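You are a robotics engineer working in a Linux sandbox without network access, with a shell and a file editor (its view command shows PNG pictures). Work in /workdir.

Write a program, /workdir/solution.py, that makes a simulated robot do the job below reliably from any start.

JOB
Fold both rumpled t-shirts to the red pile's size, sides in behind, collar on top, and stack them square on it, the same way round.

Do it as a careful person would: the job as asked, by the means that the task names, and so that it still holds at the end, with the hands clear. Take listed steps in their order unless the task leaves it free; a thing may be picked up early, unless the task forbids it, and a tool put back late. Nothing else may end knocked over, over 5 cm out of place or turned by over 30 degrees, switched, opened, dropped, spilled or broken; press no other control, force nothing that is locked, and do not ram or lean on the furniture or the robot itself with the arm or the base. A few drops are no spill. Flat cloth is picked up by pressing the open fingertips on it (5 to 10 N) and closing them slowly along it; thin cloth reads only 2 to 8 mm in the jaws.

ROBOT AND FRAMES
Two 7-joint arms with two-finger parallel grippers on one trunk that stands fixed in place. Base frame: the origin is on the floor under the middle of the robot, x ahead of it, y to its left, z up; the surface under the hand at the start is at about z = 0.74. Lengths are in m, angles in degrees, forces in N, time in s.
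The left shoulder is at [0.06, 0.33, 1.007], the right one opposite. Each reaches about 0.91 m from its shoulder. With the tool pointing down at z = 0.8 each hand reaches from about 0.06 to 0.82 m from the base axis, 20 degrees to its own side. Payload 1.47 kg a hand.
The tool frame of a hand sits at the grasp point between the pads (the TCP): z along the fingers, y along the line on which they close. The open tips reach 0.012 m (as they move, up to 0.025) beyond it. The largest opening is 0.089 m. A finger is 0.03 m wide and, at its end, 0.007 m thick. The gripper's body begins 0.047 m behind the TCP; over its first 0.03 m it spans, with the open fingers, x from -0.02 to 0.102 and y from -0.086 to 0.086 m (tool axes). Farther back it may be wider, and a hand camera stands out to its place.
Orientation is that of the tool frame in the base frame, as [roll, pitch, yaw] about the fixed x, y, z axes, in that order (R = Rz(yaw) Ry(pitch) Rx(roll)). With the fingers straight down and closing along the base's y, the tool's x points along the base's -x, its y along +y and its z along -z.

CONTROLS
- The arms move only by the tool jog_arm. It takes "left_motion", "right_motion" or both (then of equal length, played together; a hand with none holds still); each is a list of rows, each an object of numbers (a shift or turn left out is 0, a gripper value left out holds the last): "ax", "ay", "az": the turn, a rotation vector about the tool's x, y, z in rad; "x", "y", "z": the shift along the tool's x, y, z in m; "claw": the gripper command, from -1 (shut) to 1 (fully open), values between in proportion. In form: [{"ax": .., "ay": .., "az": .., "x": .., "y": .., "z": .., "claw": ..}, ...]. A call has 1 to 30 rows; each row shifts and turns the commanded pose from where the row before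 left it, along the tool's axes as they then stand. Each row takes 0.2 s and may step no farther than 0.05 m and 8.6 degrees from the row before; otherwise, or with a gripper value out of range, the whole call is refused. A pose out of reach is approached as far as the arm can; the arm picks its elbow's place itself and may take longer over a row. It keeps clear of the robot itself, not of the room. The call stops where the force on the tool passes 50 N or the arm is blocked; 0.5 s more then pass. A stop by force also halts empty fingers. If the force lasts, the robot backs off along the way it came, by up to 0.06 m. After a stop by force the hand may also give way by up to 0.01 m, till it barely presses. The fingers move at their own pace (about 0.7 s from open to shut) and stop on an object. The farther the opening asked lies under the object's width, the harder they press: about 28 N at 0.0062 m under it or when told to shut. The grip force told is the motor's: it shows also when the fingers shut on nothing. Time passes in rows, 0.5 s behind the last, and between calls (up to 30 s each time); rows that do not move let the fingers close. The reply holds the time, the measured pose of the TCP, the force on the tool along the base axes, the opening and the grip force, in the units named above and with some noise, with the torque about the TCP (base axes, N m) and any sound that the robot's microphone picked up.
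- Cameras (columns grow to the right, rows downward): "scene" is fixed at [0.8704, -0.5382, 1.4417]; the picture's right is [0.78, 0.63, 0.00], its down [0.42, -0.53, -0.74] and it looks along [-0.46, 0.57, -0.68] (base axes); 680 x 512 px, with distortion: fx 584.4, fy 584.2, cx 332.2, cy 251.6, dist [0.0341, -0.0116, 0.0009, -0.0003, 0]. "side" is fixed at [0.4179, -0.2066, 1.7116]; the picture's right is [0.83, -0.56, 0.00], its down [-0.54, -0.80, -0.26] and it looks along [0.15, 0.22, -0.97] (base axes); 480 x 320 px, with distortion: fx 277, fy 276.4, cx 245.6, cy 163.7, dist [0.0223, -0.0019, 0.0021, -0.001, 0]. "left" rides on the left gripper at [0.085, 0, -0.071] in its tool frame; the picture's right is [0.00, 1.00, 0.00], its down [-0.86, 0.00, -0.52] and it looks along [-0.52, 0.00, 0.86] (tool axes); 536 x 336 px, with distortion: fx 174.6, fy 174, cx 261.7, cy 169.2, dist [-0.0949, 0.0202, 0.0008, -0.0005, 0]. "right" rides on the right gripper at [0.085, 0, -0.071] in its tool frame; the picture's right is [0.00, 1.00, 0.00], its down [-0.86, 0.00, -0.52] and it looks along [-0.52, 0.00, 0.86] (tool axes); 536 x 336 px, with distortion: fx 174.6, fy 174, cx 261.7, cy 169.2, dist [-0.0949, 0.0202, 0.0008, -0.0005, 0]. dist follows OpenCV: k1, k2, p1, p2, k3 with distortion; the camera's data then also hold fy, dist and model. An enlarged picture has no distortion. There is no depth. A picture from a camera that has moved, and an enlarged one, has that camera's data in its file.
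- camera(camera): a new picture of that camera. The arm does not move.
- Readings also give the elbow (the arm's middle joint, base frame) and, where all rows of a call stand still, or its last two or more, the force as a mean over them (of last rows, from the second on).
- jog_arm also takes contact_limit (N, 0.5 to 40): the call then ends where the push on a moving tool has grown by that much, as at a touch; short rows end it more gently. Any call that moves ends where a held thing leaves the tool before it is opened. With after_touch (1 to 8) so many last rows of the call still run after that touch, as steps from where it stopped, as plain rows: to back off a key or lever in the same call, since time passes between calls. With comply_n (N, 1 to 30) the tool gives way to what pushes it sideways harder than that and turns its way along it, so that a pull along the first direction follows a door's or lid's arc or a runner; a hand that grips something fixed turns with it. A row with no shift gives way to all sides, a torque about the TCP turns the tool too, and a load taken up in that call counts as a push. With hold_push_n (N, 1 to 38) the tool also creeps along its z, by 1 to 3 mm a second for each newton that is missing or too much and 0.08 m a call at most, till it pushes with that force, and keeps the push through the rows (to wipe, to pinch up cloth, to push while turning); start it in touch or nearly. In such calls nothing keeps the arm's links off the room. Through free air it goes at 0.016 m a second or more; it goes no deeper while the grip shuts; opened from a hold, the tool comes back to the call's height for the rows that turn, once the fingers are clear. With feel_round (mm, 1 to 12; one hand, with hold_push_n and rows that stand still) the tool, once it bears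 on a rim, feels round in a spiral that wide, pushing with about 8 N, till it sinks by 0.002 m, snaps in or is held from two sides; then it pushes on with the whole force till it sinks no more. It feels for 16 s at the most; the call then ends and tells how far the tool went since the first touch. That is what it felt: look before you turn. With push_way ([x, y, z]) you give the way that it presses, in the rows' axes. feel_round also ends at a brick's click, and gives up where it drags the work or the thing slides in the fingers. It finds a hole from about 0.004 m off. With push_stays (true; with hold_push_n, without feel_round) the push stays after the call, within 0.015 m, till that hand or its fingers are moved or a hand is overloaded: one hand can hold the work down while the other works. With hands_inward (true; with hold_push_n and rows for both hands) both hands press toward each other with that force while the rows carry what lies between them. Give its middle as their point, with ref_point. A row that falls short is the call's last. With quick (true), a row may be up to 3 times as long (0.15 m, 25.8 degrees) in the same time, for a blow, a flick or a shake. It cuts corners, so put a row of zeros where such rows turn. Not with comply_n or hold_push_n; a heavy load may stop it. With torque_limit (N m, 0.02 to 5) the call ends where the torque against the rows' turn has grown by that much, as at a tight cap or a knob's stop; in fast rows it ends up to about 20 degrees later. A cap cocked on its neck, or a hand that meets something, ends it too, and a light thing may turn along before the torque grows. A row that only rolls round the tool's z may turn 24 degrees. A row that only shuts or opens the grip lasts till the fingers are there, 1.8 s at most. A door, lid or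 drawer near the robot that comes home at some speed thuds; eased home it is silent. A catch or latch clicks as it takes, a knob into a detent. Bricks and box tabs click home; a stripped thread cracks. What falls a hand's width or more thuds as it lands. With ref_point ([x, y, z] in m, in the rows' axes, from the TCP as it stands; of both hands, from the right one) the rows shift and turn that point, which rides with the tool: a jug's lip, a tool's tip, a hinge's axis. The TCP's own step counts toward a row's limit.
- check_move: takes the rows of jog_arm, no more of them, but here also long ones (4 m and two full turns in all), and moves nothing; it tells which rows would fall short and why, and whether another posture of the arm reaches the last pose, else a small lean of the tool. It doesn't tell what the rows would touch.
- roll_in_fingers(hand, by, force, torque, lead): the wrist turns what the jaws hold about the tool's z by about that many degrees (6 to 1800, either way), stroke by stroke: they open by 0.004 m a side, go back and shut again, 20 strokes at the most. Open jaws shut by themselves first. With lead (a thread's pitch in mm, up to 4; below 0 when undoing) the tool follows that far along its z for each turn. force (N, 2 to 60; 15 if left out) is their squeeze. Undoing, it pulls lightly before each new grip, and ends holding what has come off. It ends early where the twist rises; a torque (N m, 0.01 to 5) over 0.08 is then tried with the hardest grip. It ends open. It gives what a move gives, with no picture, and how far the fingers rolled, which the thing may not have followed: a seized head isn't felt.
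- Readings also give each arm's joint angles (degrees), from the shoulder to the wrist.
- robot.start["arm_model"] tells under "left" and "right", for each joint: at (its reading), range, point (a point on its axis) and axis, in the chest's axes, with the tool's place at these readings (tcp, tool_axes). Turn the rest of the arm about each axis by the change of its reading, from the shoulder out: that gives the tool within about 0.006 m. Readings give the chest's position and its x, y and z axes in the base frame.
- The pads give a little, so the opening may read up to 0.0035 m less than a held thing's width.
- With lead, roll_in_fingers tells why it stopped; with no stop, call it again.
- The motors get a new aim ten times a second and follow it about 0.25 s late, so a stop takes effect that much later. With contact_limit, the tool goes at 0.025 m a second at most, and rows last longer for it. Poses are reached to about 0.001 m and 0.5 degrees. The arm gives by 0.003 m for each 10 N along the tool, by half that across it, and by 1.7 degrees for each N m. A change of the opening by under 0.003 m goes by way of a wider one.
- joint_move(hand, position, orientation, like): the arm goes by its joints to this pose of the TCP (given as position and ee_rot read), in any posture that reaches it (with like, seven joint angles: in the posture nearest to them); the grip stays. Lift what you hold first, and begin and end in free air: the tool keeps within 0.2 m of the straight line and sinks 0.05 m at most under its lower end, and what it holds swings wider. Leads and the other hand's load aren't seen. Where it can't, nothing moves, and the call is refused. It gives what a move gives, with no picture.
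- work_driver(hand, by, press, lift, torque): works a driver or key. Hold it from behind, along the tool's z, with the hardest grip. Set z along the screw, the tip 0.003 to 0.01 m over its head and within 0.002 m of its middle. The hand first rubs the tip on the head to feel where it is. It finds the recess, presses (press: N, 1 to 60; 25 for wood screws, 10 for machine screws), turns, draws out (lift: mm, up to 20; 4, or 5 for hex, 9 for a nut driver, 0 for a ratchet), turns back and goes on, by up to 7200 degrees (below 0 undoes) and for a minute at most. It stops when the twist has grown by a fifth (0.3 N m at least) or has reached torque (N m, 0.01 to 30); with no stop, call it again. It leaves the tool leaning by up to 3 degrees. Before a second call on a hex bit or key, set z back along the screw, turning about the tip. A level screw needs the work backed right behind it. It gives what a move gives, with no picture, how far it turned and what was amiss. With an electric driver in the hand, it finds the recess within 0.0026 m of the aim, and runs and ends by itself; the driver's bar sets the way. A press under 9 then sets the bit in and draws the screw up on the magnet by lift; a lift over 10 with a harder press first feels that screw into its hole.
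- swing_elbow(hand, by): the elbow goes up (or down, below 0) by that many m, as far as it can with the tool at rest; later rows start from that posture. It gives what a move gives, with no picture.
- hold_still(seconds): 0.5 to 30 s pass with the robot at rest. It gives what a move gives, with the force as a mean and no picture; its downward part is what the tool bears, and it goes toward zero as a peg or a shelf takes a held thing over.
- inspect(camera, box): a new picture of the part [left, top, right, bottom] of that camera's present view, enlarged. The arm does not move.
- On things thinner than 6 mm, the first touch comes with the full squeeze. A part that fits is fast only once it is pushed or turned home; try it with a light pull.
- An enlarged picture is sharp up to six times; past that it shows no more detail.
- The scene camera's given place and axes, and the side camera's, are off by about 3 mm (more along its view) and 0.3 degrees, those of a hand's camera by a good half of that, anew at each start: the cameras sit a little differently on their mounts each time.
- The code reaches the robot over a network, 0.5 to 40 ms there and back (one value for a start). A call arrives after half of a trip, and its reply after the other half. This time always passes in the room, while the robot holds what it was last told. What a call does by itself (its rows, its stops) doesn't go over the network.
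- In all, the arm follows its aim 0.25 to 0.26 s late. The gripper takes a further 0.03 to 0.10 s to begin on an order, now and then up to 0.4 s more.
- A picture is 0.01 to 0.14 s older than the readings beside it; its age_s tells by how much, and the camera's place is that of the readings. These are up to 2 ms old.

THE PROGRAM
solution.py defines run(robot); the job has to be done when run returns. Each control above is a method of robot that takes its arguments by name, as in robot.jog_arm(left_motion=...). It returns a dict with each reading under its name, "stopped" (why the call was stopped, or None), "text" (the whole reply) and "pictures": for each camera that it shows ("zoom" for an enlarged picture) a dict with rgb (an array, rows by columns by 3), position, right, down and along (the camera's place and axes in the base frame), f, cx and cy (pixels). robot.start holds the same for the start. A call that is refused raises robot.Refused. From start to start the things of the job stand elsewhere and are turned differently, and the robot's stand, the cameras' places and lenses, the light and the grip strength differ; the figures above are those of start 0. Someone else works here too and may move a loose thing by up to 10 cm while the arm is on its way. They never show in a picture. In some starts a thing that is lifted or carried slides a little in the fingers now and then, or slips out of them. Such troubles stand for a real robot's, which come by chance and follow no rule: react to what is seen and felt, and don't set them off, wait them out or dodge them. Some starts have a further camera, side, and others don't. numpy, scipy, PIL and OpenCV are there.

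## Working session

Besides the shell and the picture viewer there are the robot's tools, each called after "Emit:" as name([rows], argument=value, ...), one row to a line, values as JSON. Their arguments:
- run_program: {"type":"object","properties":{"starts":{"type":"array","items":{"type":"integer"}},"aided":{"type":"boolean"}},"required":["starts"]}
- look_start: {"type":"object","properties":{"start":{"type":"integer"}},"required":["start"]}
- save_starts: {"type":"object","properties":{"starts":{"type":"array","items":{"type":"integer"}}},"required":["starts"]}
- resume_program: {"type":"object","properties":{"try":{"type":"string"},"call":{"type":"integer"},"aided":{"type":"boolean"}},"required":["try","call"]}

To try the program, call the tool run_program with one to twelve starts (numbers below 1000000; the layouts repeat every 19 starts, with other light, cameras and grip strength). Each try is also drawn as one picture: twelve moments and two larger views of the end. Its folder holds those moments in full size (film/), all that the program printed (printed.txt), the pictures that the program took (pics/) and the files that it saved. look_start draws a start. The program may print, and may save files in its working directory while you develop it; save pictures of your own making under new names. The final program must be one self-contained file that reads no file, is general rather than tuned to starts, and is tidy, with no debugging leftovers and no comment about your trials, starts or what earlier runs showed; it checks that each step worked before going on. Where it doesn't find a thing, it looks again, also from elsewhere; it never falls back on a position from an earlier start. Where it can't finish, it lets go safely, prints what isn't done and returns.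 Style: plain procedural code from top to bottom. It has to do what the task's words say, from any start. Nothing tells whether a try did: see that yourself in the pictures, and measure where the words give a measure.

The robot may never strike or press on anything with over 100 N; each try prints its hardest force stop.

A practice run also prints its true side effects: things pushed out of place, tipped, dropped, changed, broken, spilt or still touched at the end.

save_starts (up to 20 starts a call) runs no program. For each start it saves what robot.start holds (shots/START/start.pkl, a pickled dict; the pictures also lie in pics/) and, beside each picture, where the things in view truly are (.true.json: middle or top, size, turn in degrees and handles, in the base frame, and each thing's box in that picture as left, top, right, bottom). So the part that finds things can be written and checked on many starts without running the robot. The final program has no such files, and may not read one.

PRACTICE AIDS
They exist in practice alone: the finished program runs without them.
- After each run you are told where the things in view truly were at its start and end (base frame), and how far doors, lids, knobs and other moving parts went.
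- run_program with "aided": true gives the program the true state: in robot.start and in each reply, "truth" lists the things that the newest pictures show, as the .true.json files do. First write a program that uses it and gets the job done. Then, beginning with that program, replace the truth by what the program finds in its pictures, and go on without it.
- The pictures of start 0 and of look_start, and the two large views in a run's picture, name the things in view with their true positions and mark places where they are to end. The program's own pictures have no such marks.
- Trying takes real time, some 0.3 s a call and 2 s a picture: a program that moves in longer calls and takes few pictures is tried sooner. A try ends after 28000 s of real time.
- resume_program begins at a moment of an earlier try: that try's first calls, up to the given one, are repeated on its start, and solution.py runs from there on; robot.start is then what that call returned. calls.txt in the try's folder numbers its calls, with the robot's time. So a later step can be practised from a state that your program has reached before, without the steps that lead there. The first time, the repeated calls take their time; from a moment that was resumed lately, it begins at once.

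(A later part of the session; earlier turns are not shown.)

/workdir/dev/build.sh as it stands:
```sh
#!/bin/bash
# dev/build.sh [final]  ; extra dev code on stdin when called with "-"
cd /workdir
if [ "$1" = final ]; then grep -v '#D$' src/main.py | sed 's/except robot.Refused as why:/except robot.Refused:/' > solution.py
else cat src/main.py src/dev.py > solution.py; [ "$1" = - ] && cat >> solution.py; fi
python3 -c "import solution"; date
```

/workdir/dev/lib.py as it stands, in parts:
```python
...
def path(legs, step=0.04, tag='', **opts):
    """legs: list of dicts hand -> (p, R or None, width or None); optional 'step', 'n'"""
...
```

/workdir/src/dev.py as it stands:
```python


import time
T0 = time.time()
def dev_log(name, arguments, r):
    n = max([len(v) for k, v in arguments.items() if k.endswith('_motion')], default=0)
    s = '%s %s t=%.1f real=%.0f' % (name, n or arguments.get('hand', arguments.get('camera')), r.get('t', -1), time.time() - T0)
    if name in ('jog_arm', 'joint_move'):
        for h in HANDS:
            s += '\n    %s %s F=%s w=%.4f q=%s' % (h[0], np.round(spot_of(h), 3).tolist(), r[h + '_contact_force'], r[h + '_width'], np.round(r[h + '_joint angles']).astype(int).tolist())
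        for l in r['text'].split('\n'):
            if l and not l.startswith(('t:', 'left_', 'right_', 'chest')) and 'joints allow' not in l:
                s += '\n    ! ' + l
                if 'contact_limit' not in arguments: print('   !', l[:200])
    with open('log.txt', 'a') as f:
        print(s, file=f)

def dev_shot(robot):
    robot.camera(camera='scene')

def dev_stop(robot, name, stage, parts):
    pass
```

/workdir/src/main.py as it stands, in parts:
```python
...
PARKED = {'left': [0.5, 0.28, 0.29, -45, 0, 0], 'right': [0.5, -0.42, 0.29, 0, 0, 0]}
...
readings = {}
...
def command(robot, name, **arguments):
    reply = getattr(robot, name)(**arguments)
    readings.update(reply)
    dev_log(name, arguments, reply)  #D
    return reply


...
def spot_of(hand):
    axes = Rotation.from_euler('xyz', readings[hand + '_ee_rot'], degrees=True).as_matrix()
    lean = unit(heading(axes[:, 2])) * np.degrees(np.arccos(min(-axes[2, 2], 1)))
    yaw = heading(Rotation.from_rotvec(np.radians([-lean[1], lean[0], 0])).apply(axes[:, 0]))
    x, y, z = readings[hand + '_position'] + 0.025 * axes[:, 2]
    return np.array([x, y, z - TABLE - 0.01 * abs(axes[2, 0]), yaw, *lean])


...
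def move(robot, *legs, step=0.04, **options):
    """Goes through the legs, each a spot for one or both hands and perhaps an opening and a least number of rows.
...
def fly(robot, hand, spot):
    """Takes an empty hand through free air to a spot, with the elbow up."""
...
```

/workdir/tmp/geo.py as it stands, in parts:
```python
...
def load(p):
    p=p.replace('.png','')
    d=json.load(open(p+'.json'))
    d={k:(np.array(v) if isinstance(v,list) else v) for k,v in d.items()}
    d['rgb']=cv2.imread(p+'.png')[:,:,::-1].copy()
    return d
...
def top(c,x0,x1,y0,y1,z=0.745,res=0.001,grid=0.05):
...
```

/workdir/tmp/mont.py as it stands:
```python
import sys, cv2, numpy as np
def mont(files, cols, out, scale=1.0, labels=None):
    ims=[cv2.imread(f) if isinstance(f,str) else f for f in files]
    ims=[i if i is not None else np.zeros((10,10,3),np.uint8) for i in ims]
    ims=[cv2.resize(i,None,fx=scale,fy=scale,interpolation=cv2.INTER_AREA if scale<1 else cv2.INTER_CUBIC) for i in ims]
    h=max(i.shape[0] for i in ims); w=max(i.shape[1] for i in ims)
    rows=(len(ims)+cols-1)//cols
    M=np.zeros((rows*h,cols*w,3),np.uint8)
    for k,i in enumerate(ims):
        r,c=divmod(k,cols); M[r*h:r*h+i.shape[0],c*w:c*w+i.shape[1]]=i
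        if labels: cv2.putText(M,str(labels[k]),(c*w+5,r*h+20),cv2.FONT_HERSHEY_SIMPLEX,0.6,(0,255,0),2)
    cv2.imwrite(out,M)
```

```bash
cd /workdir && ls runs/015_start232 runs/015_start232/pics | head -80; grep -v "stops so far" runs/015_start232/printed.txt
```

```text
runs/015_start232:
calls.txt
film
film.png
log.txt
pics
printed.txt
solution.py

runs/015_start232/pics:
000_left.json
000_left.png
000_right.json
000_right.png
000_scene.json
000_scene.png
000_side.json
000_side.png
005_right.json
005_right.png
006_zoom.json
006_zoom.png
010_left.json
010_left.png
011_zoom.json
011_zoom.png
014_right.json
014_right.png
015_right.json
015_right.png
016_zoom.json
016_zoom.png
020_left.json
020_left.png
028_right.json
028_right.png
035_scene.json
035_scene.png
040_right.json
040_right.png
041_zoom.json
041_zoom.png
045_right.json
045_right.png
053_scene.json
053_scene.png
058_right.json
058_right.png
059_zoom.json
059_zoom.png
063_right.json
063_right.png
071_right.json
071_right.png
072_zoom.json
072_zoom.png
076_right.json
076_right.png
083_right.json
083_right.png
084_zoom.json
084_zoom.png
087_right.json
087_right.png
088_zoom.json
088_zoom.png
090_right.json
090_right.png
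098_right.json
098_right.png
099_zoom.json
099_zoom.png
101_right.json
101_right.png
102_zoom.json
102_zoom.png
106_right.json
106_right.png
111_scene.json
111_scene.png
   area: edge 0.295 hem 0.030 basket 0.115
  hang cream [ 0.396 -0.281] [ 0.674 -0.365] False
   drift left [ 0.396 -0.281] [-0.0015 -0.0015] match 0.91
   drift right [ 0.674 -0.365] [-0.009  -0.0135] match 0.93
   span 0.384 0.0033 0.0048
   laid: turn -1.5 length 0.449 width 0.267 near 0.416 hem 0.058 tips [[0.074, 0.0], [0.183, 0.004]] cuff [0.371 0.134] print 0.0200 0.0028 neat False
  hang cream [0.616 0.024] [ 0.627 -0.363] False
   drift right [ 0.627 -0.363] [ 0.    -0.003] match 0.98
   span 0.401 0.0037 0.004
   laid: turn -0.0 length 0.447 width 0.251 near 0.409 hem 0.028 tips [[0.034, 0.003], [0.142, 0.0]] cuff [0.327 0.109] print 0.0000 0.0000 neat True
   drift right [ 0.729 -0.3  ] [ 0.003 -0.003] match 0.95
   size cream [0.178 0.445] fill 0.93
   drift right [ 0.57  -0.403] [ 0.     -0.0015] match 0.88
   size cream [0.202 0.216] fill 0.89
   pile [ 0.516 -0.573] 0.9 expected [ 0.517 -0.572]
   drift right [ 0.528 -0.674] [-0.0015 -0.003 ] match 0.98
   pile [ 0.494 -0.339] 3.9 expected [ 0.49 -0.35]
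   drift right [ 0.565 -0.175] [-0.0015  0.    ] match 0.85
   stacked cream [-0.11  -0.108] [0.116 0.107] middle [0.001 0.002]
   drift right [ 0.484 -0.238] [ 0.003  -0.0045] match 0.84
   ! stopped in row 14 (right hand): the force on the tool passed its limit at 50 N (the readings are from after the stop); the commanded pose is now the measured one
Sliding the pile: stopped in row 14 (right hand): the force on the tool passed its limit at 50 N (the readings are from after the stop); the commanded pose is now the measured one.
   pile [ 0.516 -0.549] -2.1 expected [ 0.494 -0.339]
   drift right [ 0.514 -0.448] [ 0.0135 -0.0015] match 0.87
   pile [ 0.516 -0.584] -2.1 expected [ 0.516 -0.573]
   area: edge 0.295 hem 0.030 basket 0.115
  hang yellow [0.696 0.205] [0.387 0.176] True
   drift right [0.387 0.176] [0.0045 0.0015] match 0.94
   drift left [0.696 0.205] [ 0.0015 -0.0045] match 0.90
   span 0.397 0.0039 0.0039
   laid: turn -0.4 length 0.452 width 0.264 near 0.412 hem 0.035 tips [[0.028, 0.009], [0.131, 0.0]] cuff [0.328 0.104] print 0.0000 0.0000 neat True
   drift right [ 0.731 -0.309] [ 0.0015 -0.0015] match 0.93
   size yellow [0.18  0.447] fill 0.89
   drift right [ 0.568 -0.401] [-0.0015 -0.0015] match 0.84
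   size yellow [0.202 0.226] fill 0.85
   pile [ 0.516 -0.584] -2.1 expected [ 0.516 -0.584]
   drift right [ 0.528 -0.686] [0. 0.] match 0.99
   pile [ 0.487 -0.356] 2.9 expected [ 0.49  -0.363]
   drift right [ 0.543 -0.19 ] [-0.003  0.003] match 0.76
   stacked yellow [-0.117 -0.118] [0.127 0.101] middle [ 0.002 -0.005]
   drift right [ 0.475 -0.255] [0.0075 0.009 ] match 0.74
   pile [ 0.517 -0.574] -1.1 expected [ 0.516 -0.584]
```

```bash
cd /workdir && python3 - <<'E'
import re
for r in ['232','28','32','36','20']:
    t=open(f'runs/015_start{r}/log.txt').read()
    ent=re.split(r'\n(?=\S)',t)
    for i,e in enumerate(ent):
        if 'passed its limit' in e or 'left the tool' in e:
            print('=====',r,i)
            for x in ent[i-1:i+1]:
                print('\n'.join(l[:220] for l in x.split('\n') if 'stops so far' not in l))
E
```

```text
===== 232 96
jog_arm 3 t=168.1 real=1048
    l [0.5, 0.28, 0.29, -45.1, 0.071, -0.071] F=[-0.5, -0.6, -0.4] w=0.0890 q=[13, -7, -6, 110, -1, 77, -38]
    r [0.481, -0.199, -0.005, 94.1, 1.43, -19.949] F=[-0.8, -0.6, -0.4] w=0.0889 q=[11, 22, 14, 126, -35, 46, -42]
jog_arm 14 t=171.4 real=1097
    l [0.5, 0.28, 0.29, -45.1, 0.071, -0.071] F=[0.2, 0.3, 0.1] w=0.0890 q=[13, -7, -6, 110, -1, 77, -38]
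    r [0.507, -0.445, 0.003, 90.921, 0.987, -19.587] F=[0.2, 0.9, 2.8] w=0.0905 q=[-10, 18, 2, 132, -39, 32, -66]
    ! stopped in row 14 (right hand): the force on the tool passed its limit at 50 N (the readings are from after the stop); the commanded pose is now the measured one
===== 28 112
jog_arm 3 t=182.6 real=1033
    l [0.5, 0.279, 0.29, -44.9, 0.141, 0.142] F=[-0.4, -0.4, 0.3] w=0.0886 q=[8, -7, -1, 110, 0, 77, -38]
    r [0.528, -0.103, -0.003, 97.782, 2.654, -20.126] F=[-0.1, 0.0, 0.4] w=0.0888 q=[43, 34, -11, 107, -16, 50, -53]
jog_arm 15 t=186.3 real=1075
    l [0.5, 0.278, 0.29, -44.9, 0.141, 0.142] F=[0.2, -0.3, 0.0] w=0.0886 q=[8, -7, -1, 110, 0, 77, -38]
    r [0.47, -0.349, 0.008, 92.397, 3.754, -18.067] F=[0.7, -1.7, 3.1] w=0.0889 q=[28, 11, -24, 143, -30, 28, -61]
    ! stopped in row 15 (right hand): the force on the tool passed its limit at 50 N (the readings are from after the stop); the commanded pose is now the measured one
===== 28 208
jog_arm 3 t=340.7 real=2042
    l [0.499, 0.278, 0.29, -45.0, -0.141, -0.141] F=[-0.3, -0.5, 0.1] w=0.0889 q=[7, -7, 0, 110, 0, 77, -38]
    r [0.496, -0.088, -0.003, 93.717, 1.373, -19.652] F=[0.5, -0.2, -0.1] w=0.0889 q=[39, 31, -3, 110, -19, 51, -44]
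jog_arm 14 t=344.1 real=2156
    l [0.499, 0.278, 0.29, -45.0, -0.141, -0.141] F=[-1.0, 0.2, -0.5] w=0.0889 q=[7, -7, 0, 110, 0, 77, -38]
    r [0.463, -0.327, 0.007, 93.551, 2.042, -18.911] F=[-1.1, -2.4, 4.6] w=0.0909 q=[23, 11, -14, 141, -31, 33, -58]
    ! stopped in row 14 (right hand): the force on the tool passed its limit at 50 N (the readings are from after the stop); the commanded pose is now the measured one
===== 32 100
jog_arm 3 t=176.2 real=1134
    l [0.501, 0.279, 0.29, -45.0, 0.071, -0.071] F=[-0.5, 0.1, -0.3] w=0.0887 q=[8, -7, -2, 110, 0, 77, -38]
    r [0.485, -0.249, -0.004, 95.718, 2.088, -19.891] F=[0.1, -0.1, 0.0] w=0.0886 q=[25, 18, -7, 132, -29, 38, -53]
jog_arm 14 t=179.8 real=1183
    l [0.501, 0.279, 0.29, -45.0, 0.071, -0.071] F=[0.0, -0.3, 0.1] w=0.0887 q=[8, -7, -2, 110, 0, 77, -38]
    r [0.511, -0.516, 0.005, 92.385, 1.853, -19.041] F=[-1.7, 2.6, 4.6] w=0.0902 q=[1, 20, -19, 131, -28, 25, -84]
    ! stopped in row 14 (right hand): the force on the tool passed its limit at 50 N (the readings are from after the stop); the commanded pose is now the measured one
===== 32 156
jog_arm 1 t=262.6 real=1713
    l [0.446, -0.423, 0.006, -53.362, 20.448, -27.788] F=[2.5, 0.3, 8.0] w=0.0033 q=[64, 74, -2, 46, -10, 26, 19]
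    r [0.565, -0.432, 0.003, 1.6, 0.397, 0.111] F=[0.6, 1.2, 9.3] w=0.0019 q=[7, 27, -19, 118, 15, 36, -24]
jog_arm 25 t=266.4 real=1771
    l [0.43, -0.017, 0.019, 18.138, 18.364, -24.211] F=[0.3, -0.5, 1.0] w=0.0078 q=[8, 23, 41, 143, 40, -16, 19]
    r [0.562, -0.017, 0.019, 1.4, -0.316, -25.113] F=[-1.6, 0.1, 0.0] w=0.0248 q=[48, 51, -12, 73, -10, 73, 42]
    ! stopped in row 17 (left hand): the force on the tool passed its limit at 50 N (the readings are from after the stop); the commanded pose is now the measured one
===== 36 92
jog_arm 1 t=162.7 real=875
    l [0.434, -0.397, 0.005, -44.629, 23.067, -22.895] F=[2.5, 0.4, 7.0] w=0.0027 q=[67, 66, -5, 58, -15, 26, 34]
    r [0.571, -0.4, 0.004, -0.1, -0.0, -0.2] F=[-1.3, 1.5, 6.0] w=0.0038 q=[10, 28, -19, 118, 14, 37, -17]
jog_arm 24 t=166.6 real=912
    l [0.43, 0.005, 0.02, 16.313, 18.088, -23.974] F=[-0.6, -0.8, 0.4] w=0.0111 q=[-4, 26, 54, 143, 58, -18, -3]
    r [0.569, 0.004, 0.02, -0.378, -0.269, -25.099] F=[0.2, 0.1, -0.2] w=0.0247 q=[49, 56, -13, 64, -8, 77, 43]
    ! stopped in row 17 (left hand): the force on the tool passed its limit at 50 N (the readings are from after the stop); the commanded pose is now the measured one
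===== 20 203
jog_arm 1 t=349.5 real=1928
    l [0.412, -0.125, 0.0, -1.885, 24.075, -1.169] F=[0.1, 1.0, 6.6] w=0.0505 q=[48, 31, 9, 115, -52, 30, 99]
    r [0.556, -0.137, 0.003, -1.999, 0.217, 0.493] F=[-1.6, 4.0, 13.3] w=0.0514 q=[4, 30, 18, 114, -14, 38, 33]
jog_arm 1 t=350.5 real=1953
    l [0.412, -0.126, 0.002, -2.3, 23.781, -0.955] F=[0.5, -0.8, 1.2] w=0.0069 q=[48, 31, 10, 114, -52, 31, 97]
    r [0.558, -0.138, 0.008, -2.199, 0.307, 0.188] F=[-1.2, 0.4, 8.8] w=0.0123 q=[4, 30, 18, 113, -14, 39, 33]
    ! stopped in row 1 (left hand): the force on the tool passed its limit at 50 N (the readings are from after the stop); the commanded pose is now the measured one
===== 20 231
jog_arm 4 t=395.8 real=2253
    l [0.5, 0.28, 0.29, -45.0, 0.0, 0.0] F=[0.7, 0.1, 0.0] w=0.0887 q=[9, -7, -3, 110, 0, 77, -38]
    r [0.426, -0.411, 0.0, 80.882, -3.264, -19.732] F=[-0.6, 3.8, 6.1] w=0.0901 q=[26, 10, -30, 146, -30, 31, -57]
jog_arm 6 t=396.8 real=2268
    l [0.5, 0.28, 0.29, -45.0, 0.071, 0.071] F=[-0.8, 0.5, 1.2] w=0.0887 q=[9, -7, -3, 110, 0, 77, -38]
    r [0.427, -0.388, -0.002, 80.747, -3.516, -19.792] F=[-0.5, 0.5, 0.4] w=0.0887 q=[27, 10, -27, 145, -29, 33, -55]
    ! stopped in row 3 (right hand): the held thing left the tool; the commanded pose is now the measured one
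```

View /workdir/runs/015_start232/film.png

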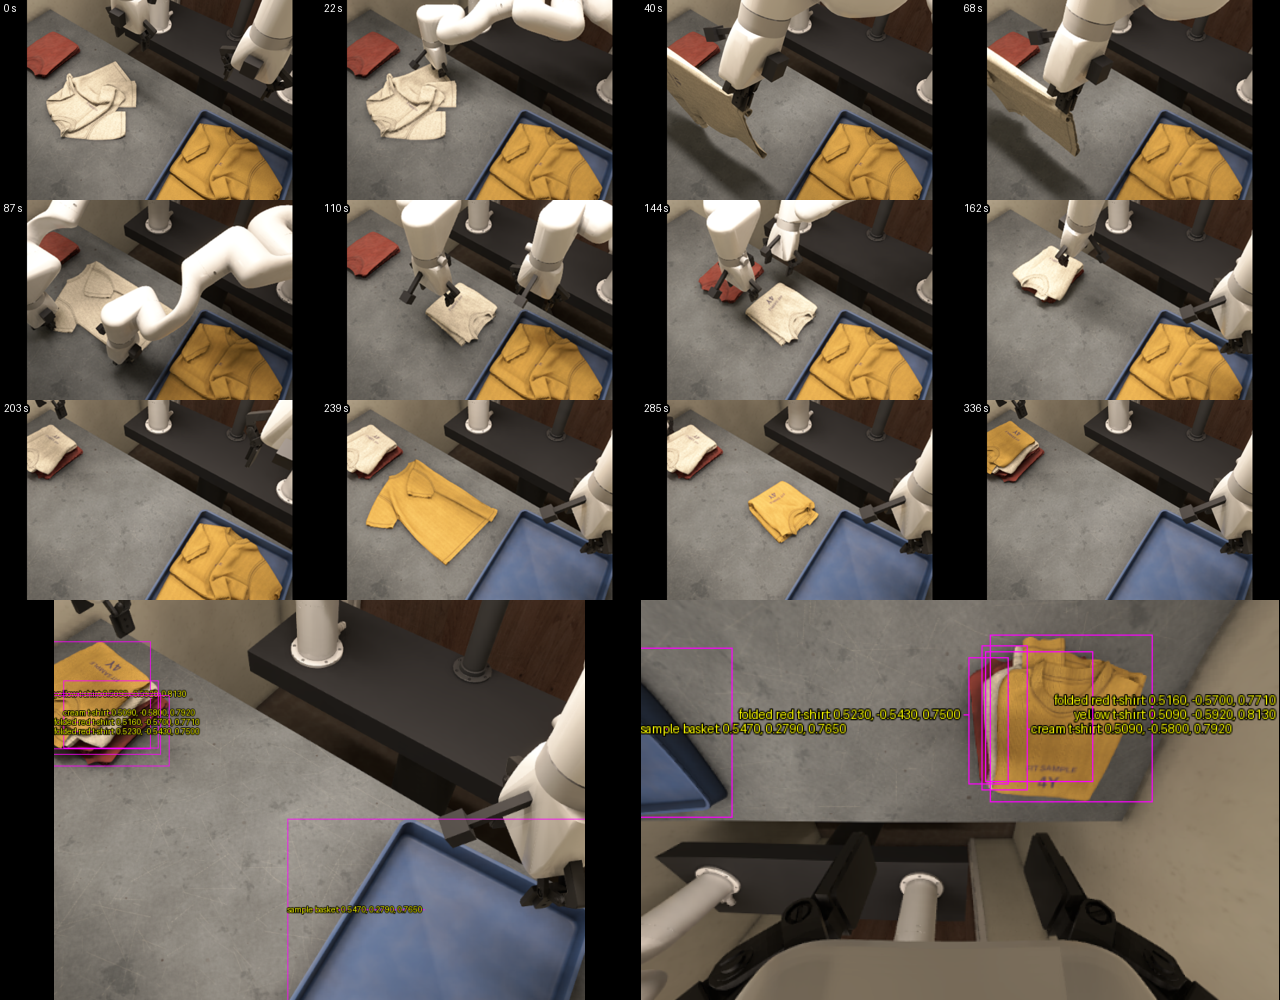

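```bash
cd /workdir && cat tmp/geo.py tmp/grid.py tmp/seq.py; cat tmp/mock.py | head -150
```

```text
import json, cv2, numpy as np, sys
sys.path.insert(0,'/workdir/tmp')
from mont import mont
def load(p):
    p=p.replace('.png','')
    d=json.load(open(p+'.json'))
    d={k:(np.array(v) if isinstance(v,list) else v) for k,v in d.items()}
    d['rgb']=cv2.imread(p+'.png')[:,:,::-1].copy()
    return d
def project(c,P):
    D=P-c['position']
    z=D@c['along']; x=D@c['right']/z; y=D@c['down']/z
    bad=(z<0.01)|(x*x+y*y>4.5)
    if 'dist' in c:
        k1,k2,p1,p2,k3=c['dist']; r2=x*x+y*y; g=1+k1*r2+k2*r2*r2+k3*r2**3
        x,y=x*g+2*p1*x*y+p2*(r2+2*x*x), y*g+p1*(r2+2*y*y)+2*p2*x*y
    u=c['f']*x+c['cx']; v=c.get('fy',c['f'])*y+c['cy']
    return np.where(bad,-1,u),np.where(bad,-1,v)
def top(c,x0,x1,y0,y1,z=0.745,res=0.001,grid=0.05):
    # picture up = +x, picture left = +y (the robot's view)
    xs=np.arange(x1,x0,-res); ys=np.arange(y1,y0,-res)
    X,Y=np.meshgrid(xs,ys,indexing='ij')
    u,v=project(c,np.stack([X,Y,np.full_like(X,z)],-1))
    im=cv2.remap(c['rgb'][:,:,::-1].copy(),u.astype('f4'),v.astype('f4'),cv2.INTER_CUBIC)
    if grid:
        o=im.copy()
        for x in np.arange(np.ceil(x0/grid)*grid,x1,grid):
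            r=int(round((x1-x)/res)); cv2.line(o,(0,r),(im.shape[1],r),(255,255,0),1)
        for y in np.arange(np.ceil(y0/grid)*grid,y1,grid):
            q=int(round((y1-y)/res)); cv2.line(o,(q,0),(q,im.shape[0]),(255,255,0),1)
        im=cv2.addWeighted(o,0.25,im,0.75,0)
        for x in np.arange(np.ceil(x0/grid)*grid,x1,grid):
            r=int(round((x1-x)/res)); cv2.putText(im,'%.2f'%x,(0,r),cv2.FONT_HERSHEY_SIMPLEX,0.35,(0,255,255),1)
        for y in np.arange(np.ceil(y0/grid)*grid,y1,grid):
            q=int(round((y1-y)/res)); cv2.putText(im,'%.2f'%y,(q-12,10),cv2.FONT_HERSHEY_SIMPLEX,0.35,(0,255,255),1)
    return im
import sys,glob,os; sys.path.insert(0,'/workdir/tmp')
from geo import *
# grid.py RUN k "box" res cols z : k-th zoom picture of each start
runs=sorted(glob.glob('/workdir/runs/%s*'%sys.argv[1]),key=lambda s:int(s.split('start')[-1]))
ks=[int(k) for k in sys.argv[2].split(',')]; box=eval(sys.argv[3]); res=float(sys.argv[4]); cols=int(sys.argv[5]); z=float(sys.argv[6]) if len(sys.argv)>6 else 0.747
ims=[];lab=[]
for r in runs:
    fs=sorted(glob.glob(r+'/pics/*zoom.png'))
    for k in ks:
        if k<len(fs) and len(fs)>0:
            ims.append(top(load(fs[k]),*box,z,res)); lab.append(r.split('start')[-1])
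mont(ims,cols,'/workdir/tmp/a.png',1,lab)
import sys,glob; sys.path.insert(0,'/workdir/tmp')
from geo import *
# seq.py RUN cols scale [pattern] : all zoom pictures of the given runs
fs=[f for r in sys.argv[1].split(',') for f in sorted(glob.glob('/workdir/runs/%s/pics/*%s.png'%(r,sys.argv[4] if len(sys.argv)>4 else 'zoom')))]
ims=[cv2.imread(f) for f in fs]
ims=[i[:, 70:-70] if len(sys.argv)<5 else i for i in ims]
mont(ims,int(sys.argv[2]),'/workdir/tmp/a.png',float(sys.argv[3]),[f.split('start')[1].split('/')[0]+':'+f.split('/')[-1][:3] for f in fs])
import sys,glob,os,time; sys.path.insert(0,'/workdir/tmp'); sys.path.insert(0,'/workdir')
os.makedirs('/workdir/tmp/mock',exist_ok=True); os.chdir('/workdir/tmp/mock')
from geo import load
import solution as S, numpy as np, cv2
from scipy.spatial.transform import Rotation as Rot
def cut(f,kinds,h,near):
    v=S.top_view(load(f),h); ring=S.outline(v,kinds,near); m=np.zeros(S.GX.shape,'u1')
    cv2.fillPoly(m,[np.round((ring-[S.GX[0,0],S.GY[0,0]])/S.RES)[:,::-1].astype('i4')],1)
    return dict(rgb=v['rgb'],m=m,h=h,d=np.zeros(2),ring=ring)
Z=lambda r,k:sorted(glob.glob(r+'/pics/*zoom.png'))[k]
FL=os.environ.get('FLAT','/workdir/runs/014_start213')
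def seg(p,q,a,b):
    t=np.linspace(0,1,9)[:,None]; return np.linalg.norm((p+t*(q-p))[:,None]-(a+t*(b-a))[None],axis=2).min()
class Robot:
    class Refused(Exception): pass
    def __init__(s,r):
        s.P={h:[np.array([0.43,y,1.03]),S.tool_pose([0,0,0,180,0,0])[1]] for h,y in (('left',.19),('right',-.13))}
        s.w={'left':.089,'right':.089}; s.t=0; s.edge=S.table_edge(load(r+'/pics/004_right.png'))
        s.L={'basket':cut(r+'/pics/005_left.png',('basket','yellow'),0.05,(0.5,0.3)),'red':cut(Z(r,2),('red',),0.042,(0.5,-0.55)),'cream':cut(Z(r,0),('cream',),0.006,(0.5,-0.2)),'yellow':cut(Z(r,1),('yellow',),0.006,(0.5,0.3))}
        s.L['basket']['rgb']=np.zeros_like(s.L['basket']['rgb'])+[50,70,120]
        s.start=s.reply(); s.close=9; s.maxlean=0; s.tag=''; s.rep={}
    def reply(s,**k):
        d=dict(t=s.t,stopped=None,text='',**k)
        for h,(p,R) in s.P.items():
            d.update({h+'_position':p.tolist(),h+'_ee_rot':Rot.from_matrix(R).as_euler('xyz',degrees=True).tolist(),h+'_width':max(s.w[h],0.004),h+'_contact_force':[0,0,9],h+'_joint angles':[0]*7})
        return d
    def check(s):
        caps={}
        for h,(p,R) in s.P.items():
            d=p-S.SHOULDER[h]-0.247*R[:,2]; al=d@R[:,2]; sl=0.648-np.hypot(al,np.linalg.norm(d-al*R[:,2])-0.075)
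            if sl<0.002: print('  REACH',s.tag,h,p.round(3),round(sl,3))
            z=R[:,2];x=R[:,0];y=R[:,1]
            caps[h]=[(p+0.02*z,p-0.05*z,0.025),(p-0.06*z-0.05*y,p-0.06*z+0.05*y,0.025),(p-0.1*z,p-0.27*z,0.055),(p-0.07*z,p-0.07*z+0.085*x,0.025)]
            W=p-0.247*z; sh=S.SHOULDER[h]; o=W-sh; o=o-(o@z)*z; W2=W-0.075*o/np.linalg.norm(o); D=W2-sh; n=np.linalg.norm(D); u=D/n; v=np.array([0,0,1.])-u[2]*u; v/=np.linalg.norm(v)
            a=(0.09-0.1225+n*n)/(2*n); E=sh+a*u+np.sqrt(max(0.09-a*a,0))*v; caps[h]+=[(sh,E,0.055),(E,W2,0.05)]
            lean=np.degrees(np.arccos(min(1,-z[2]))); r=s.rep.setdefault(s.tag,[9,0]); r[1]=max(r[1],lean)
        c,i,j=min((seg(a,b,c,d)-r1-r2,i,j) for i,(a,b,r1) in enumerate(caps['left']) for j,(c,d,r2) in enumerate(caps['right'])); r[0]=min(r[0],c)
        if c<0.015: print('  CLOSE',s.tag,round(c,3),i,j,s.P['left'][0].round(2),s.P['right'][0].round(2))
    def jog_arm(s,left_motion=None,right_motion=None,contact_limit=None):
        M={h:m for h,m in (('left',left_motion),('right',right_motion)) if m}
        n=len(list(M.values())[0]); assert 1<=n<=30 and all(len(m)==n for m in M.values())
        stop=None
        for i in range(n):
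            for h,m in M.items():
                r=m[i]; d=np.array([r['x'],r['y'],r['z']]); w=np.array([r['ax'],r['ay'],r['az']]); assert np.linalg.norm(d)<=0.05 and np.linalg.norm(w)<=0.15
                s.P[h]=[s.P[h][0]+s.P[h][1]@d,s.P[h][1]@Rot.from_rotvec(w).as_matrix()]
                if 'claw' in r: assert -1<=r['claw']<=1; s.w[h]=(r['claw']+1)/2*0.089
            s.check(); s.t+=0.2
            if contact_limit and contact_limit<2 and np.linalg.norm(s.P['left'][0]-s.P['right'][0])>0.375: stop='touch'; break
        s.t+=0.5; r=s.reply(); r['stopped']=stop; return r
    def joint_move(s,hand,position,orientation,like):
        s.P[hand]=[np.array(position),Rot.from_euler('xyz',orientation,degrees=True).as_matrix()]; s.check(); s.t+=2
        if abs(like[6])>165: print('  J7',s.tag,hand,like[6])
        return s.reply()
    def render(s,h,f,cx,cy):
        p,R=s.P[h]; c=dict(position=p+R@[0.085,0,-0.071],right=R@[0,1.,0],down=R@[-0.857,0,-0.515],along=R@[-0.515,0,0.857],f=f,cx=cx,cy=cy)
        u,v=np.meshgrid(np.arange(536),np.arange(336)); D=((u-cx)/f)[...,None]*c['right']+((v-cy)/f)[...,None]*c['down']+c['along']
        def hit(z): return (c['position']+D*((0.74+z-c['position'][2])/np.minimum(D[...,2],-1e-3))[...,None])[...,:2]
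        im=np.where((hit(0)[...,0]>s.edge)[...,None],np.array([105,105,100.]),25.)
        for l in s.L.values():
            g=((hit(l['h'])-l['d']-[S.GX[0,0],S.GY[0,0]])/S.RES).astype('f4')
            m=cv2.remap(l['m'],g[...,1],g[...,0],cv2.INTER_NEAREST)>0; im[m]=cv2.remap(l['rgb'].astype('f4'),g[...,1],g[...,0],cv2.INTER_LINEAR)[m]
        c['rgb']=im.astype('u1'); return c
    def camera(s,camera):
        return s.reply(pictures={camera:s.render(camera,174.,262.,169.)} if camera in s.P else {})
    def inspect(s,camera,box):
        k=min(536/(box[2]-box[0]),336/(box[3]-box[1])); mx,my=(box[0]+box[2])/2,(box[1]+box[3])/2
        return s.reply(pictures={'zoom':s.render(camera,174*k,268+(262-mx)*k,168+(169-my)*k)})
def hook(name,after=None):
    f=O[name]
    def g(*a,**k):
        R.tag=name; r=f(*a,**k)
        if after: after(*a,**k)
        R.tag='-'; return r
    setattr(S,name,g)
O={n:getattr(S,n) for n in ['hang_up','lay_out','fold_far_side','fold_in_half','push_pile','lay_on_pile','work_area','laid_parts']}
C={}
def put(k,h,d=None,near=(0.5,-0.15)):
    n='yellow' if 'on' in C else 'cream'; l=cut(Z(FL,k),('cream',),h,near)
    if n=='yellow': l['rgb']=l['rgb']*[1,0.78,0.3]
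    l['d']=np.array([C['area']['near']-0.41,C['area']['hem']]) if d is None else d-S.middle(l['ring']); R.L[n]=l; return n
def wa(*a): R.tag='area'; C['area']=O['work_area'](*a); return C['area']
def lp(*a): p=O['laid_parts'](*a); p['neat']=True; return p
def pushed(robot,pile,goal,turn):
    for n in ['red']+C.get('on',[]): R.L[n]['d']=R.L[n]['d']+goal-pile['middle']
def laid(robot,view,ring,pile):
    n=put(3,0.05,pile['middle'],(0.5,-0.36)); C['on']=C.get('on',[])+[n]
S.work_area=wa; S.laid_parts=lp
hook('hang_up'); hook('lay_out',lambda *a:put(0,0.006)); hook('fold_far_side',lambda *a:put(1,0.008)); hook('fold_in_half',lambda *a:put(2,0.012)); hook('push_pile',pushed); hook('lay_on_pile',laid)
for st in sys.argv[1:]:
    C.clear(); R=Robot(glob.glob('/workdir/runs/01[12]_start'+st)[0]); print('=====',st); t=time.time(); S.run(R)
    print('sim',round(R.t),'cpu',round(time.time()-t),{k:(round(float(a),3),round(b)) for k,(a,b) in R.rep.items()})
```

```bash
cd /workdir && for r in 20 232 28 31 32 36 37 76; do echo == $r; ls runs/015_start$r/pics | grep zoom.png | tr '\n' ' '; echo; grep -E "size|stacked" runs/015_start$r/printed.txt; done; head -30 runs/015_start232/calls.txt
```

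```text
== 20
006_zoom.png 013_zoom.png 021_zoom.png 045_zoom.png 063_zoom.png 077_zoom.png 095_zoom.png 107_zoom.png 110_zoom.png 121_zoom.png 124_zoom.png 137_zoom.png 148_zoom.png 154_zoom.png 164_zoom.png 186_zoom.png 198_zoom.png 209_zoom.png 212_zoom.png 222_zoom.png 232_zoom.png 235_zoom.png 258_zoom.png 267_zoom.png 281_zoom.png 
   size cream [0.182 0.441] fill 0.94
   size cream [0.181 0.44 ] fill 0.93
   size cream [0.22 0.22] fill 0.84
   stacked cream [-0.105 -0.094] [0.119 0.118] middle [0.006 0.01 ]
   size yellow [0.171 0.448] fill 0.92
   size yellow [0.191 0.215] fill 0.90
== 232
006_zoom.png 011_zoom.png 016_zoom.png 041_zoom.png 059_zoom.png 072_zoom.png 084_zoom.png 088_zoom.png 099_zoom.png 102_zoom.png 116_zoom.png 132_zoom.png 143_zoom.png 147_zoom.png 155_zoom.png 177_zoom.png 189_zoom.png 201_zoom.png 204_zoom.png 214_zoom.png 217_zoom.png 231_zoom.png 241_zoom.png 
   size cream [0.178 0.445] fill 0.93
   size cream [0.202 0.216] fill 0.89
   stacked cream [-0.11  -0.108] [0.116 0.107] middle [0.001 0.002]
   size yellow [0.18  0.447] fill 0.89
   size yellow [0.202 0.226] fill 0.85
   stacked yellow [-0.117 -0.118] [0.127 0.101] middle [ 0.002 -0.005]
== 28
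008_zoom.png 015_zoom.png 023_zoom.png 047_zoom.png 065_zoom.png 079_zoom.png 091_zoom.png 095_zoom.png 106_zoom.png 116_zoom.png 119_zoom.png 135_zoom.png 150_zoom.png 157_zoom.png 167_zoom.png 190_zoom.png 202_zoom.png 213_zoom.png 216_zoom.png 226_zoom.png 229_zoom.png 243_zoom.png 258_zoom.png 268_zoom.png 279_zoom.png 291_zoom.png 303_zoom.png 
   size cream [0.176 0.442] fill 0.94
   size cream [0.199 0.221] fill 0.88
   stacked cream [-0.106 -0.095] [0.115 0.119] middle [0.005 0.012]
   size yellow [0.179 0.451] fill 0.90
   size yellow [0.204 0.214] fill 0.90
   stacked yellow [-0.11  -0.125] [0.117 0.104] middle [ 0.004 -0.008]
== 31
008_zoom.png 015_zoom.png 020_zoom.png 043_zoom.png 061_zoom.png 074_zoom.png 088_zoom.png 092_zoom.png 103_zoom.png 106_zoom.png 
   size cream [0.181 0.448] fill 0.90
   size cream [0.189 0.222] fill 0.89
== 32
006_zoom.png 011_zoom.png 019_zoom.png 043_zoom.png 061_zoom.png 075_zoom.png 088_zoom.png 092_zoom.png 103_zoom.png 106_zoom.png 123_zoom.png 138_zoom.png 143_zoom.png 150_zoom.png 173_zoom.png 185_zoom.png 199_zoom.png 202_zoom.png 212_zoom.png 216_zoom.png 231_zoom.png 241_zoom.png 
   size cream [0.182 0.44 ] fill 0.92
   size cream [0.222 0.223] fill 0.84
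   stacked cream [-0.113 -0.11 ] [0.106 0.118] middle [-0.003 -0.   ]
   size yellow [0.172 0.445] fill 0.88
   size yellow [0.206 0.222] fill 0.82
   stacked yellow [-0.115 -0.119] [0.115 0.092] middle [-0.003 -0.011]
== 36
008_zoom.png 015_zoom.png 023_zoom.png 035_zoom.png 048_zoom.png 060_zoom.png 084_zoom.png 101_zoom.png 113_zoom.png 
   size cream [0.178 0.447] fill 0.93
== 37
008_zoom.png 015_zoom.png 023_zoom.png 042_zoom.png 064_zoom.png 082_zoom.png 096_zoom.png 106_zoom.png 116_zoom.png 126_zoom.png 136_zoom.png 
   size cream [0.22  0.464] fill 0.74
   size cream [0.221 0.461] fill 0.74
   size cream [0.221 0.461] fill 0.74
   size cream [0.221 0.461] fill 0.73
   size cream [0.221 0.462] fill 0.74
== 76
008_zoom.png 015_zoom.png 023_zoom.png 048_zoom.png 064_zoom.png 078_zoom.png 091_zoom.png 095_zoom.png 106_zoom.png 116_zoom.png 120_zoom.png 
   size cream [0.198 0.455] fill 0.88
   size cream [0.215 0.22 ] fill 0.87
1 3.3 s joint_move
2 6.3 s joint_move
3 7.8 s joint_move
4 7.8 s camera
5 8.1 s inspect
6 9.7 s joint_move
7 11.4 s joint_move
8 11.4 s camera
9 11.6 s inspect
10 13.4 s joint_move
11 14.7 s joint_move
12 14.7 s camera
13 15.0 s camera
14 15.2 s inspect
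15 17.4 s joint_move
16 19.8 s joint_move
17 19.8 s camera
18 21.8 s jog_arm
19 22.5 s jog_arm
20 23.7 s jog_arm
21 25.8 s jog_arm
22 28.2 s joint_move
23 28.2 s camera
24 30.1 s jog_arm
25 30.9 s jog_arm
26 32.1 s jog_arm
27 36.1 s jog_arm
28 39.9 s jog_arm
29 39.9 s camera
30 46.9 s jog_arm
```

```bash
cd /workdir && cat > tmp/pick.py <<'E'
import sys,glob; sys.path.insert(0,'/workdir/tmp')
from geo import *
# pick.py "box" res cols z run:pic run:pic ...
box=eval(sys.argv[1]); res=float(sys.argv[2]); cols=int(sys.argv[3]); z=float(sys.argv[4])
ims=[];lab=[]
for a in sys.argv[5:]:
    r,ps=a.split(':')
    for p in ps.split(','):
        f=glob.glob('/workdir/runs/%s/pics/%03d_*.png'%(r,int(p)))[0]
        ims.append(top(load(f),*box,z,res)); lab.append(r.split('start')[-1]+':'+p)
mont(ims,cols,'/workdir/tmp/a.png',1,lab)
E
python3 tmp/pick.py "(0.37,0.66,-0.24,0.09)" 0.0008 4 0.755 015_start232:84,201 015_start20:107,198 015_start28:91,213 015_start31:88 015_start32:88,199 015_start76:91
```

```text
(no output)
```

View /workdir/tmp/a.png

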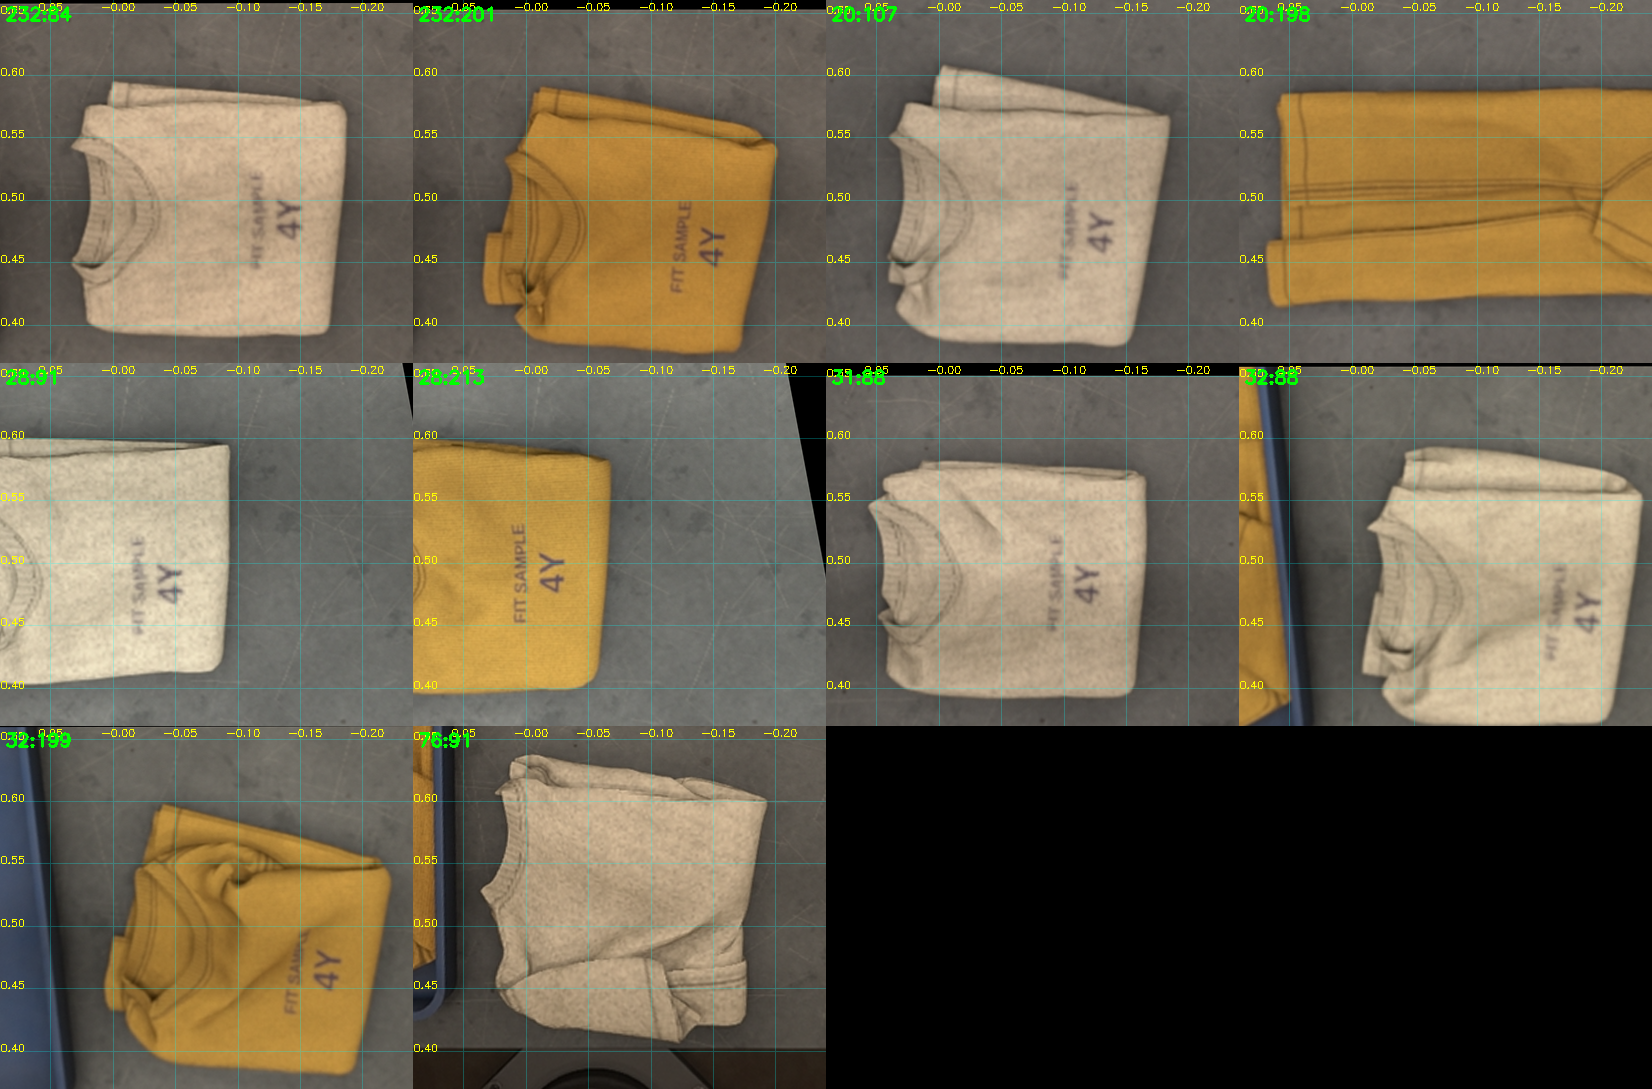

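```bash
cd /workdir && sed -i "s/if l and not l.startswith(('t:', 'left_', 'right_', 'chest')) and 'joints allow' not in l:/if l and not l.startswith(('t:', 'left_', 'right_', 'chest')) and 'joints allow' not in l and 'stops so far' not in l:/" src/dev.py && cat > dev/e_push.py <<'E'

def truth(r, tag):
    print(tag, [(t.get('name'), t.get('middle', t.get('top')), t.get('turn')) for t in r['truth'] if 'red' in t.get('name', '')])

def run(robot):
    readings.update(robot.start)
    print(robot.start['truth'])
    fly(robot, 'left', PARKED['left'])
    def see(tag):
        fly(robot, 'right', [0.5, -0.5, 0.35, 0, 10, 0])
        r = command(robot, 'camera', camera='right'); truth(r, tag)
        reds = [t for t in r['truth'] if 'red' in t.get('name', '')]
        return np.mean([t['middle'][:2] for t in reds], 0)
    c = see('start')
    for sign, lean, h in ((1, 10, -0.009), (-1, 20, -0.010), (1, 0, -0.009), (-1, 10, -0.009)):
        s = lambda y, height: [c[0], y, height, 90, 0, sign * lean]
        y0 = c[1] - sign * (0.095 + 0.04)
        fly(robot, 'right', s(y0, 0.2))
        move(robot, {'right': s(y0, 0.02)})
        move(robot, {'right': s(y0, -0.025)}, contact_limit=3, step=0.004)
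        print('touch at', spot_of('right'), readings['right_contact_force'])
        h = spot_of('right')[2] + 0.004
        move(robot, {'right': s(y0, h)})
        for k in range(3):
            move(robot, {'right': s(y0 + sign * 0.08 * (k + 1), h)}, step=0.02)
            print('  ', np.round(spot_of('right'), 4), readings['right_contact_force'])
            if k == 1: dev_shot(robot)
        move(robot, {'right': s(y0 + sign * 0.21, h + 0.003)}, {'right': s(y0 + sign * 0.21, 0.15)})
        c = see('after %d %d' % (sign, lean))
E
dev/build.sh - < dev/e_push.py; sed -n 50,70p runs/015_start232/calls.txt; grep -n "inspect" runs/015_start232/calls.txt | tr '\n' ';'
```

```text
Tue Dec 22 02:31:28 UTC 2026
50 84.1 s joint_move
51 84.1 s camera
52 86.1 s jog_arm
53 87.3 s jog_arm
54 92.9 s jog_arm
55 94.2 s joint_move
56 97.3 s joint_move
57 97.3 s camera
58 97.5 s inspect
59 99.2 s joint_move
60 101.2 s joint_move
61 101.3 s camera
62 103.1 s jog_arm
63 104.3 s jog_arm
64 110.5 s jog_arm
65 113.0 s joint_move
66 115.1 s joint_move
67 115.1 s camera
68 115.2 s inspect
69 118.1 s joint_move
70 118.1 s camera
5:5 8.1 s inspect;9:9 11.6 s inspect;14:14 15.2 s inspect;34:34 51.6 s inspect;48:48 78.5 s inspect;58:58 97.5 s inspect;68:68 115.2 s inspect;71:71 118.3 s inspect;80:80 137.4 s inspect;83:83 139.2 s inspect;95:95 159.7 s inspect;109:109 180.1 s inspect;118:118 192.4 s inspect;122:122 196.1 s inspect;129:129 202.7 s inspect;148:148 239.1 s inspect;159:159 256.9 s inspect;170:170 274.6 s inspect;173:173 277.0 s inspect;182:182 293.8 s inspect;185:185 295.6 s inspect;198:198 318.5 s inspect;207:207 334.2 s inspect;
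```

Emit:
run_program(starts=[4], aided=true)

```text
start 4: the program crashed; ended at 6 s after 3 calls; force stops 0; side effects: none; picture: runs/016_start4/film.png
truly, at the start (base frame, m): yellow t-shirt middle [0.532, 0.259, 0.753]; cream t-shirt middle [0.557, -0.258, 0.751]; sample basket middle [0.547, 0.279, 0.765], turned -85.0 degrees
truly, at the end (base frame, m): yellow t-shirt middle [0.532, 0.259, 0.753]; cream t-shirt middle [0.557, -0.258, 0.751]; sample basket middle [0.547, 0.279, 0.765], turned -85.0 degrees; folded red t-shirt middle [0.516, -0.575, 0.771], turned -89.0 degrees; folded red t-shirt middle [0.515, -0.583, 0.75], turned -91.0 degrees
[{'name': 'yellow t-shirt', 'centre': [0.532, 0.259, 0.753], 'corners': [[0.723, 0.147, 0.747], [0.651, 0.399, 0.747], [0.423, 0.411, 0.749], [0.404, 0.116, 0.753]], 'top_z': 0.787}, {'name': 'cream t-shirt', 'centre': [0.557, -0.258, 0.751], 'corners': [[0.74, -0.236, 0.757], [0.486, -0.116, 0.742], [0.361, -0.338, 0.743], [0.673, -0.403, 0.748]], 'top_z': 0.795}, {'name': 'sample basket', 'centre': [0.547, 0.279, 0.765], 'size': [0.33, 0.39, 0.05], 'yaw': -85.0, 'tilt': 0, 'foot_top_z': [0.74, 0.79]}]
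start [('folded red t-shirt', None, None), ('folded red t-shirt', None, None)]
Traceback (most recent call last):
  File "solution.py", line 761, in run
    c = see('start')
  File "solution.py", line 760, in see
    return np.mean([t['middle'][:2] for t in reds], 0)
                    ~^^^^^^^^^^
KeyError: 'middle'
```

```bash
cd /workdir && sed -i "s/t.get('middle', t.get('top')), t.get('turn')/t.get('centre'), t.get('yaw'), t.get('size')/; s/t\['middle'\]\[:2\]/t['centre'][:2]/; /print(robot.start\['truth'\])/d" dev/e_push.py && dev/build.sh - < dev/e_push.py
```

```text
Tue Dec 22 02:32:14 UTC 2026
```

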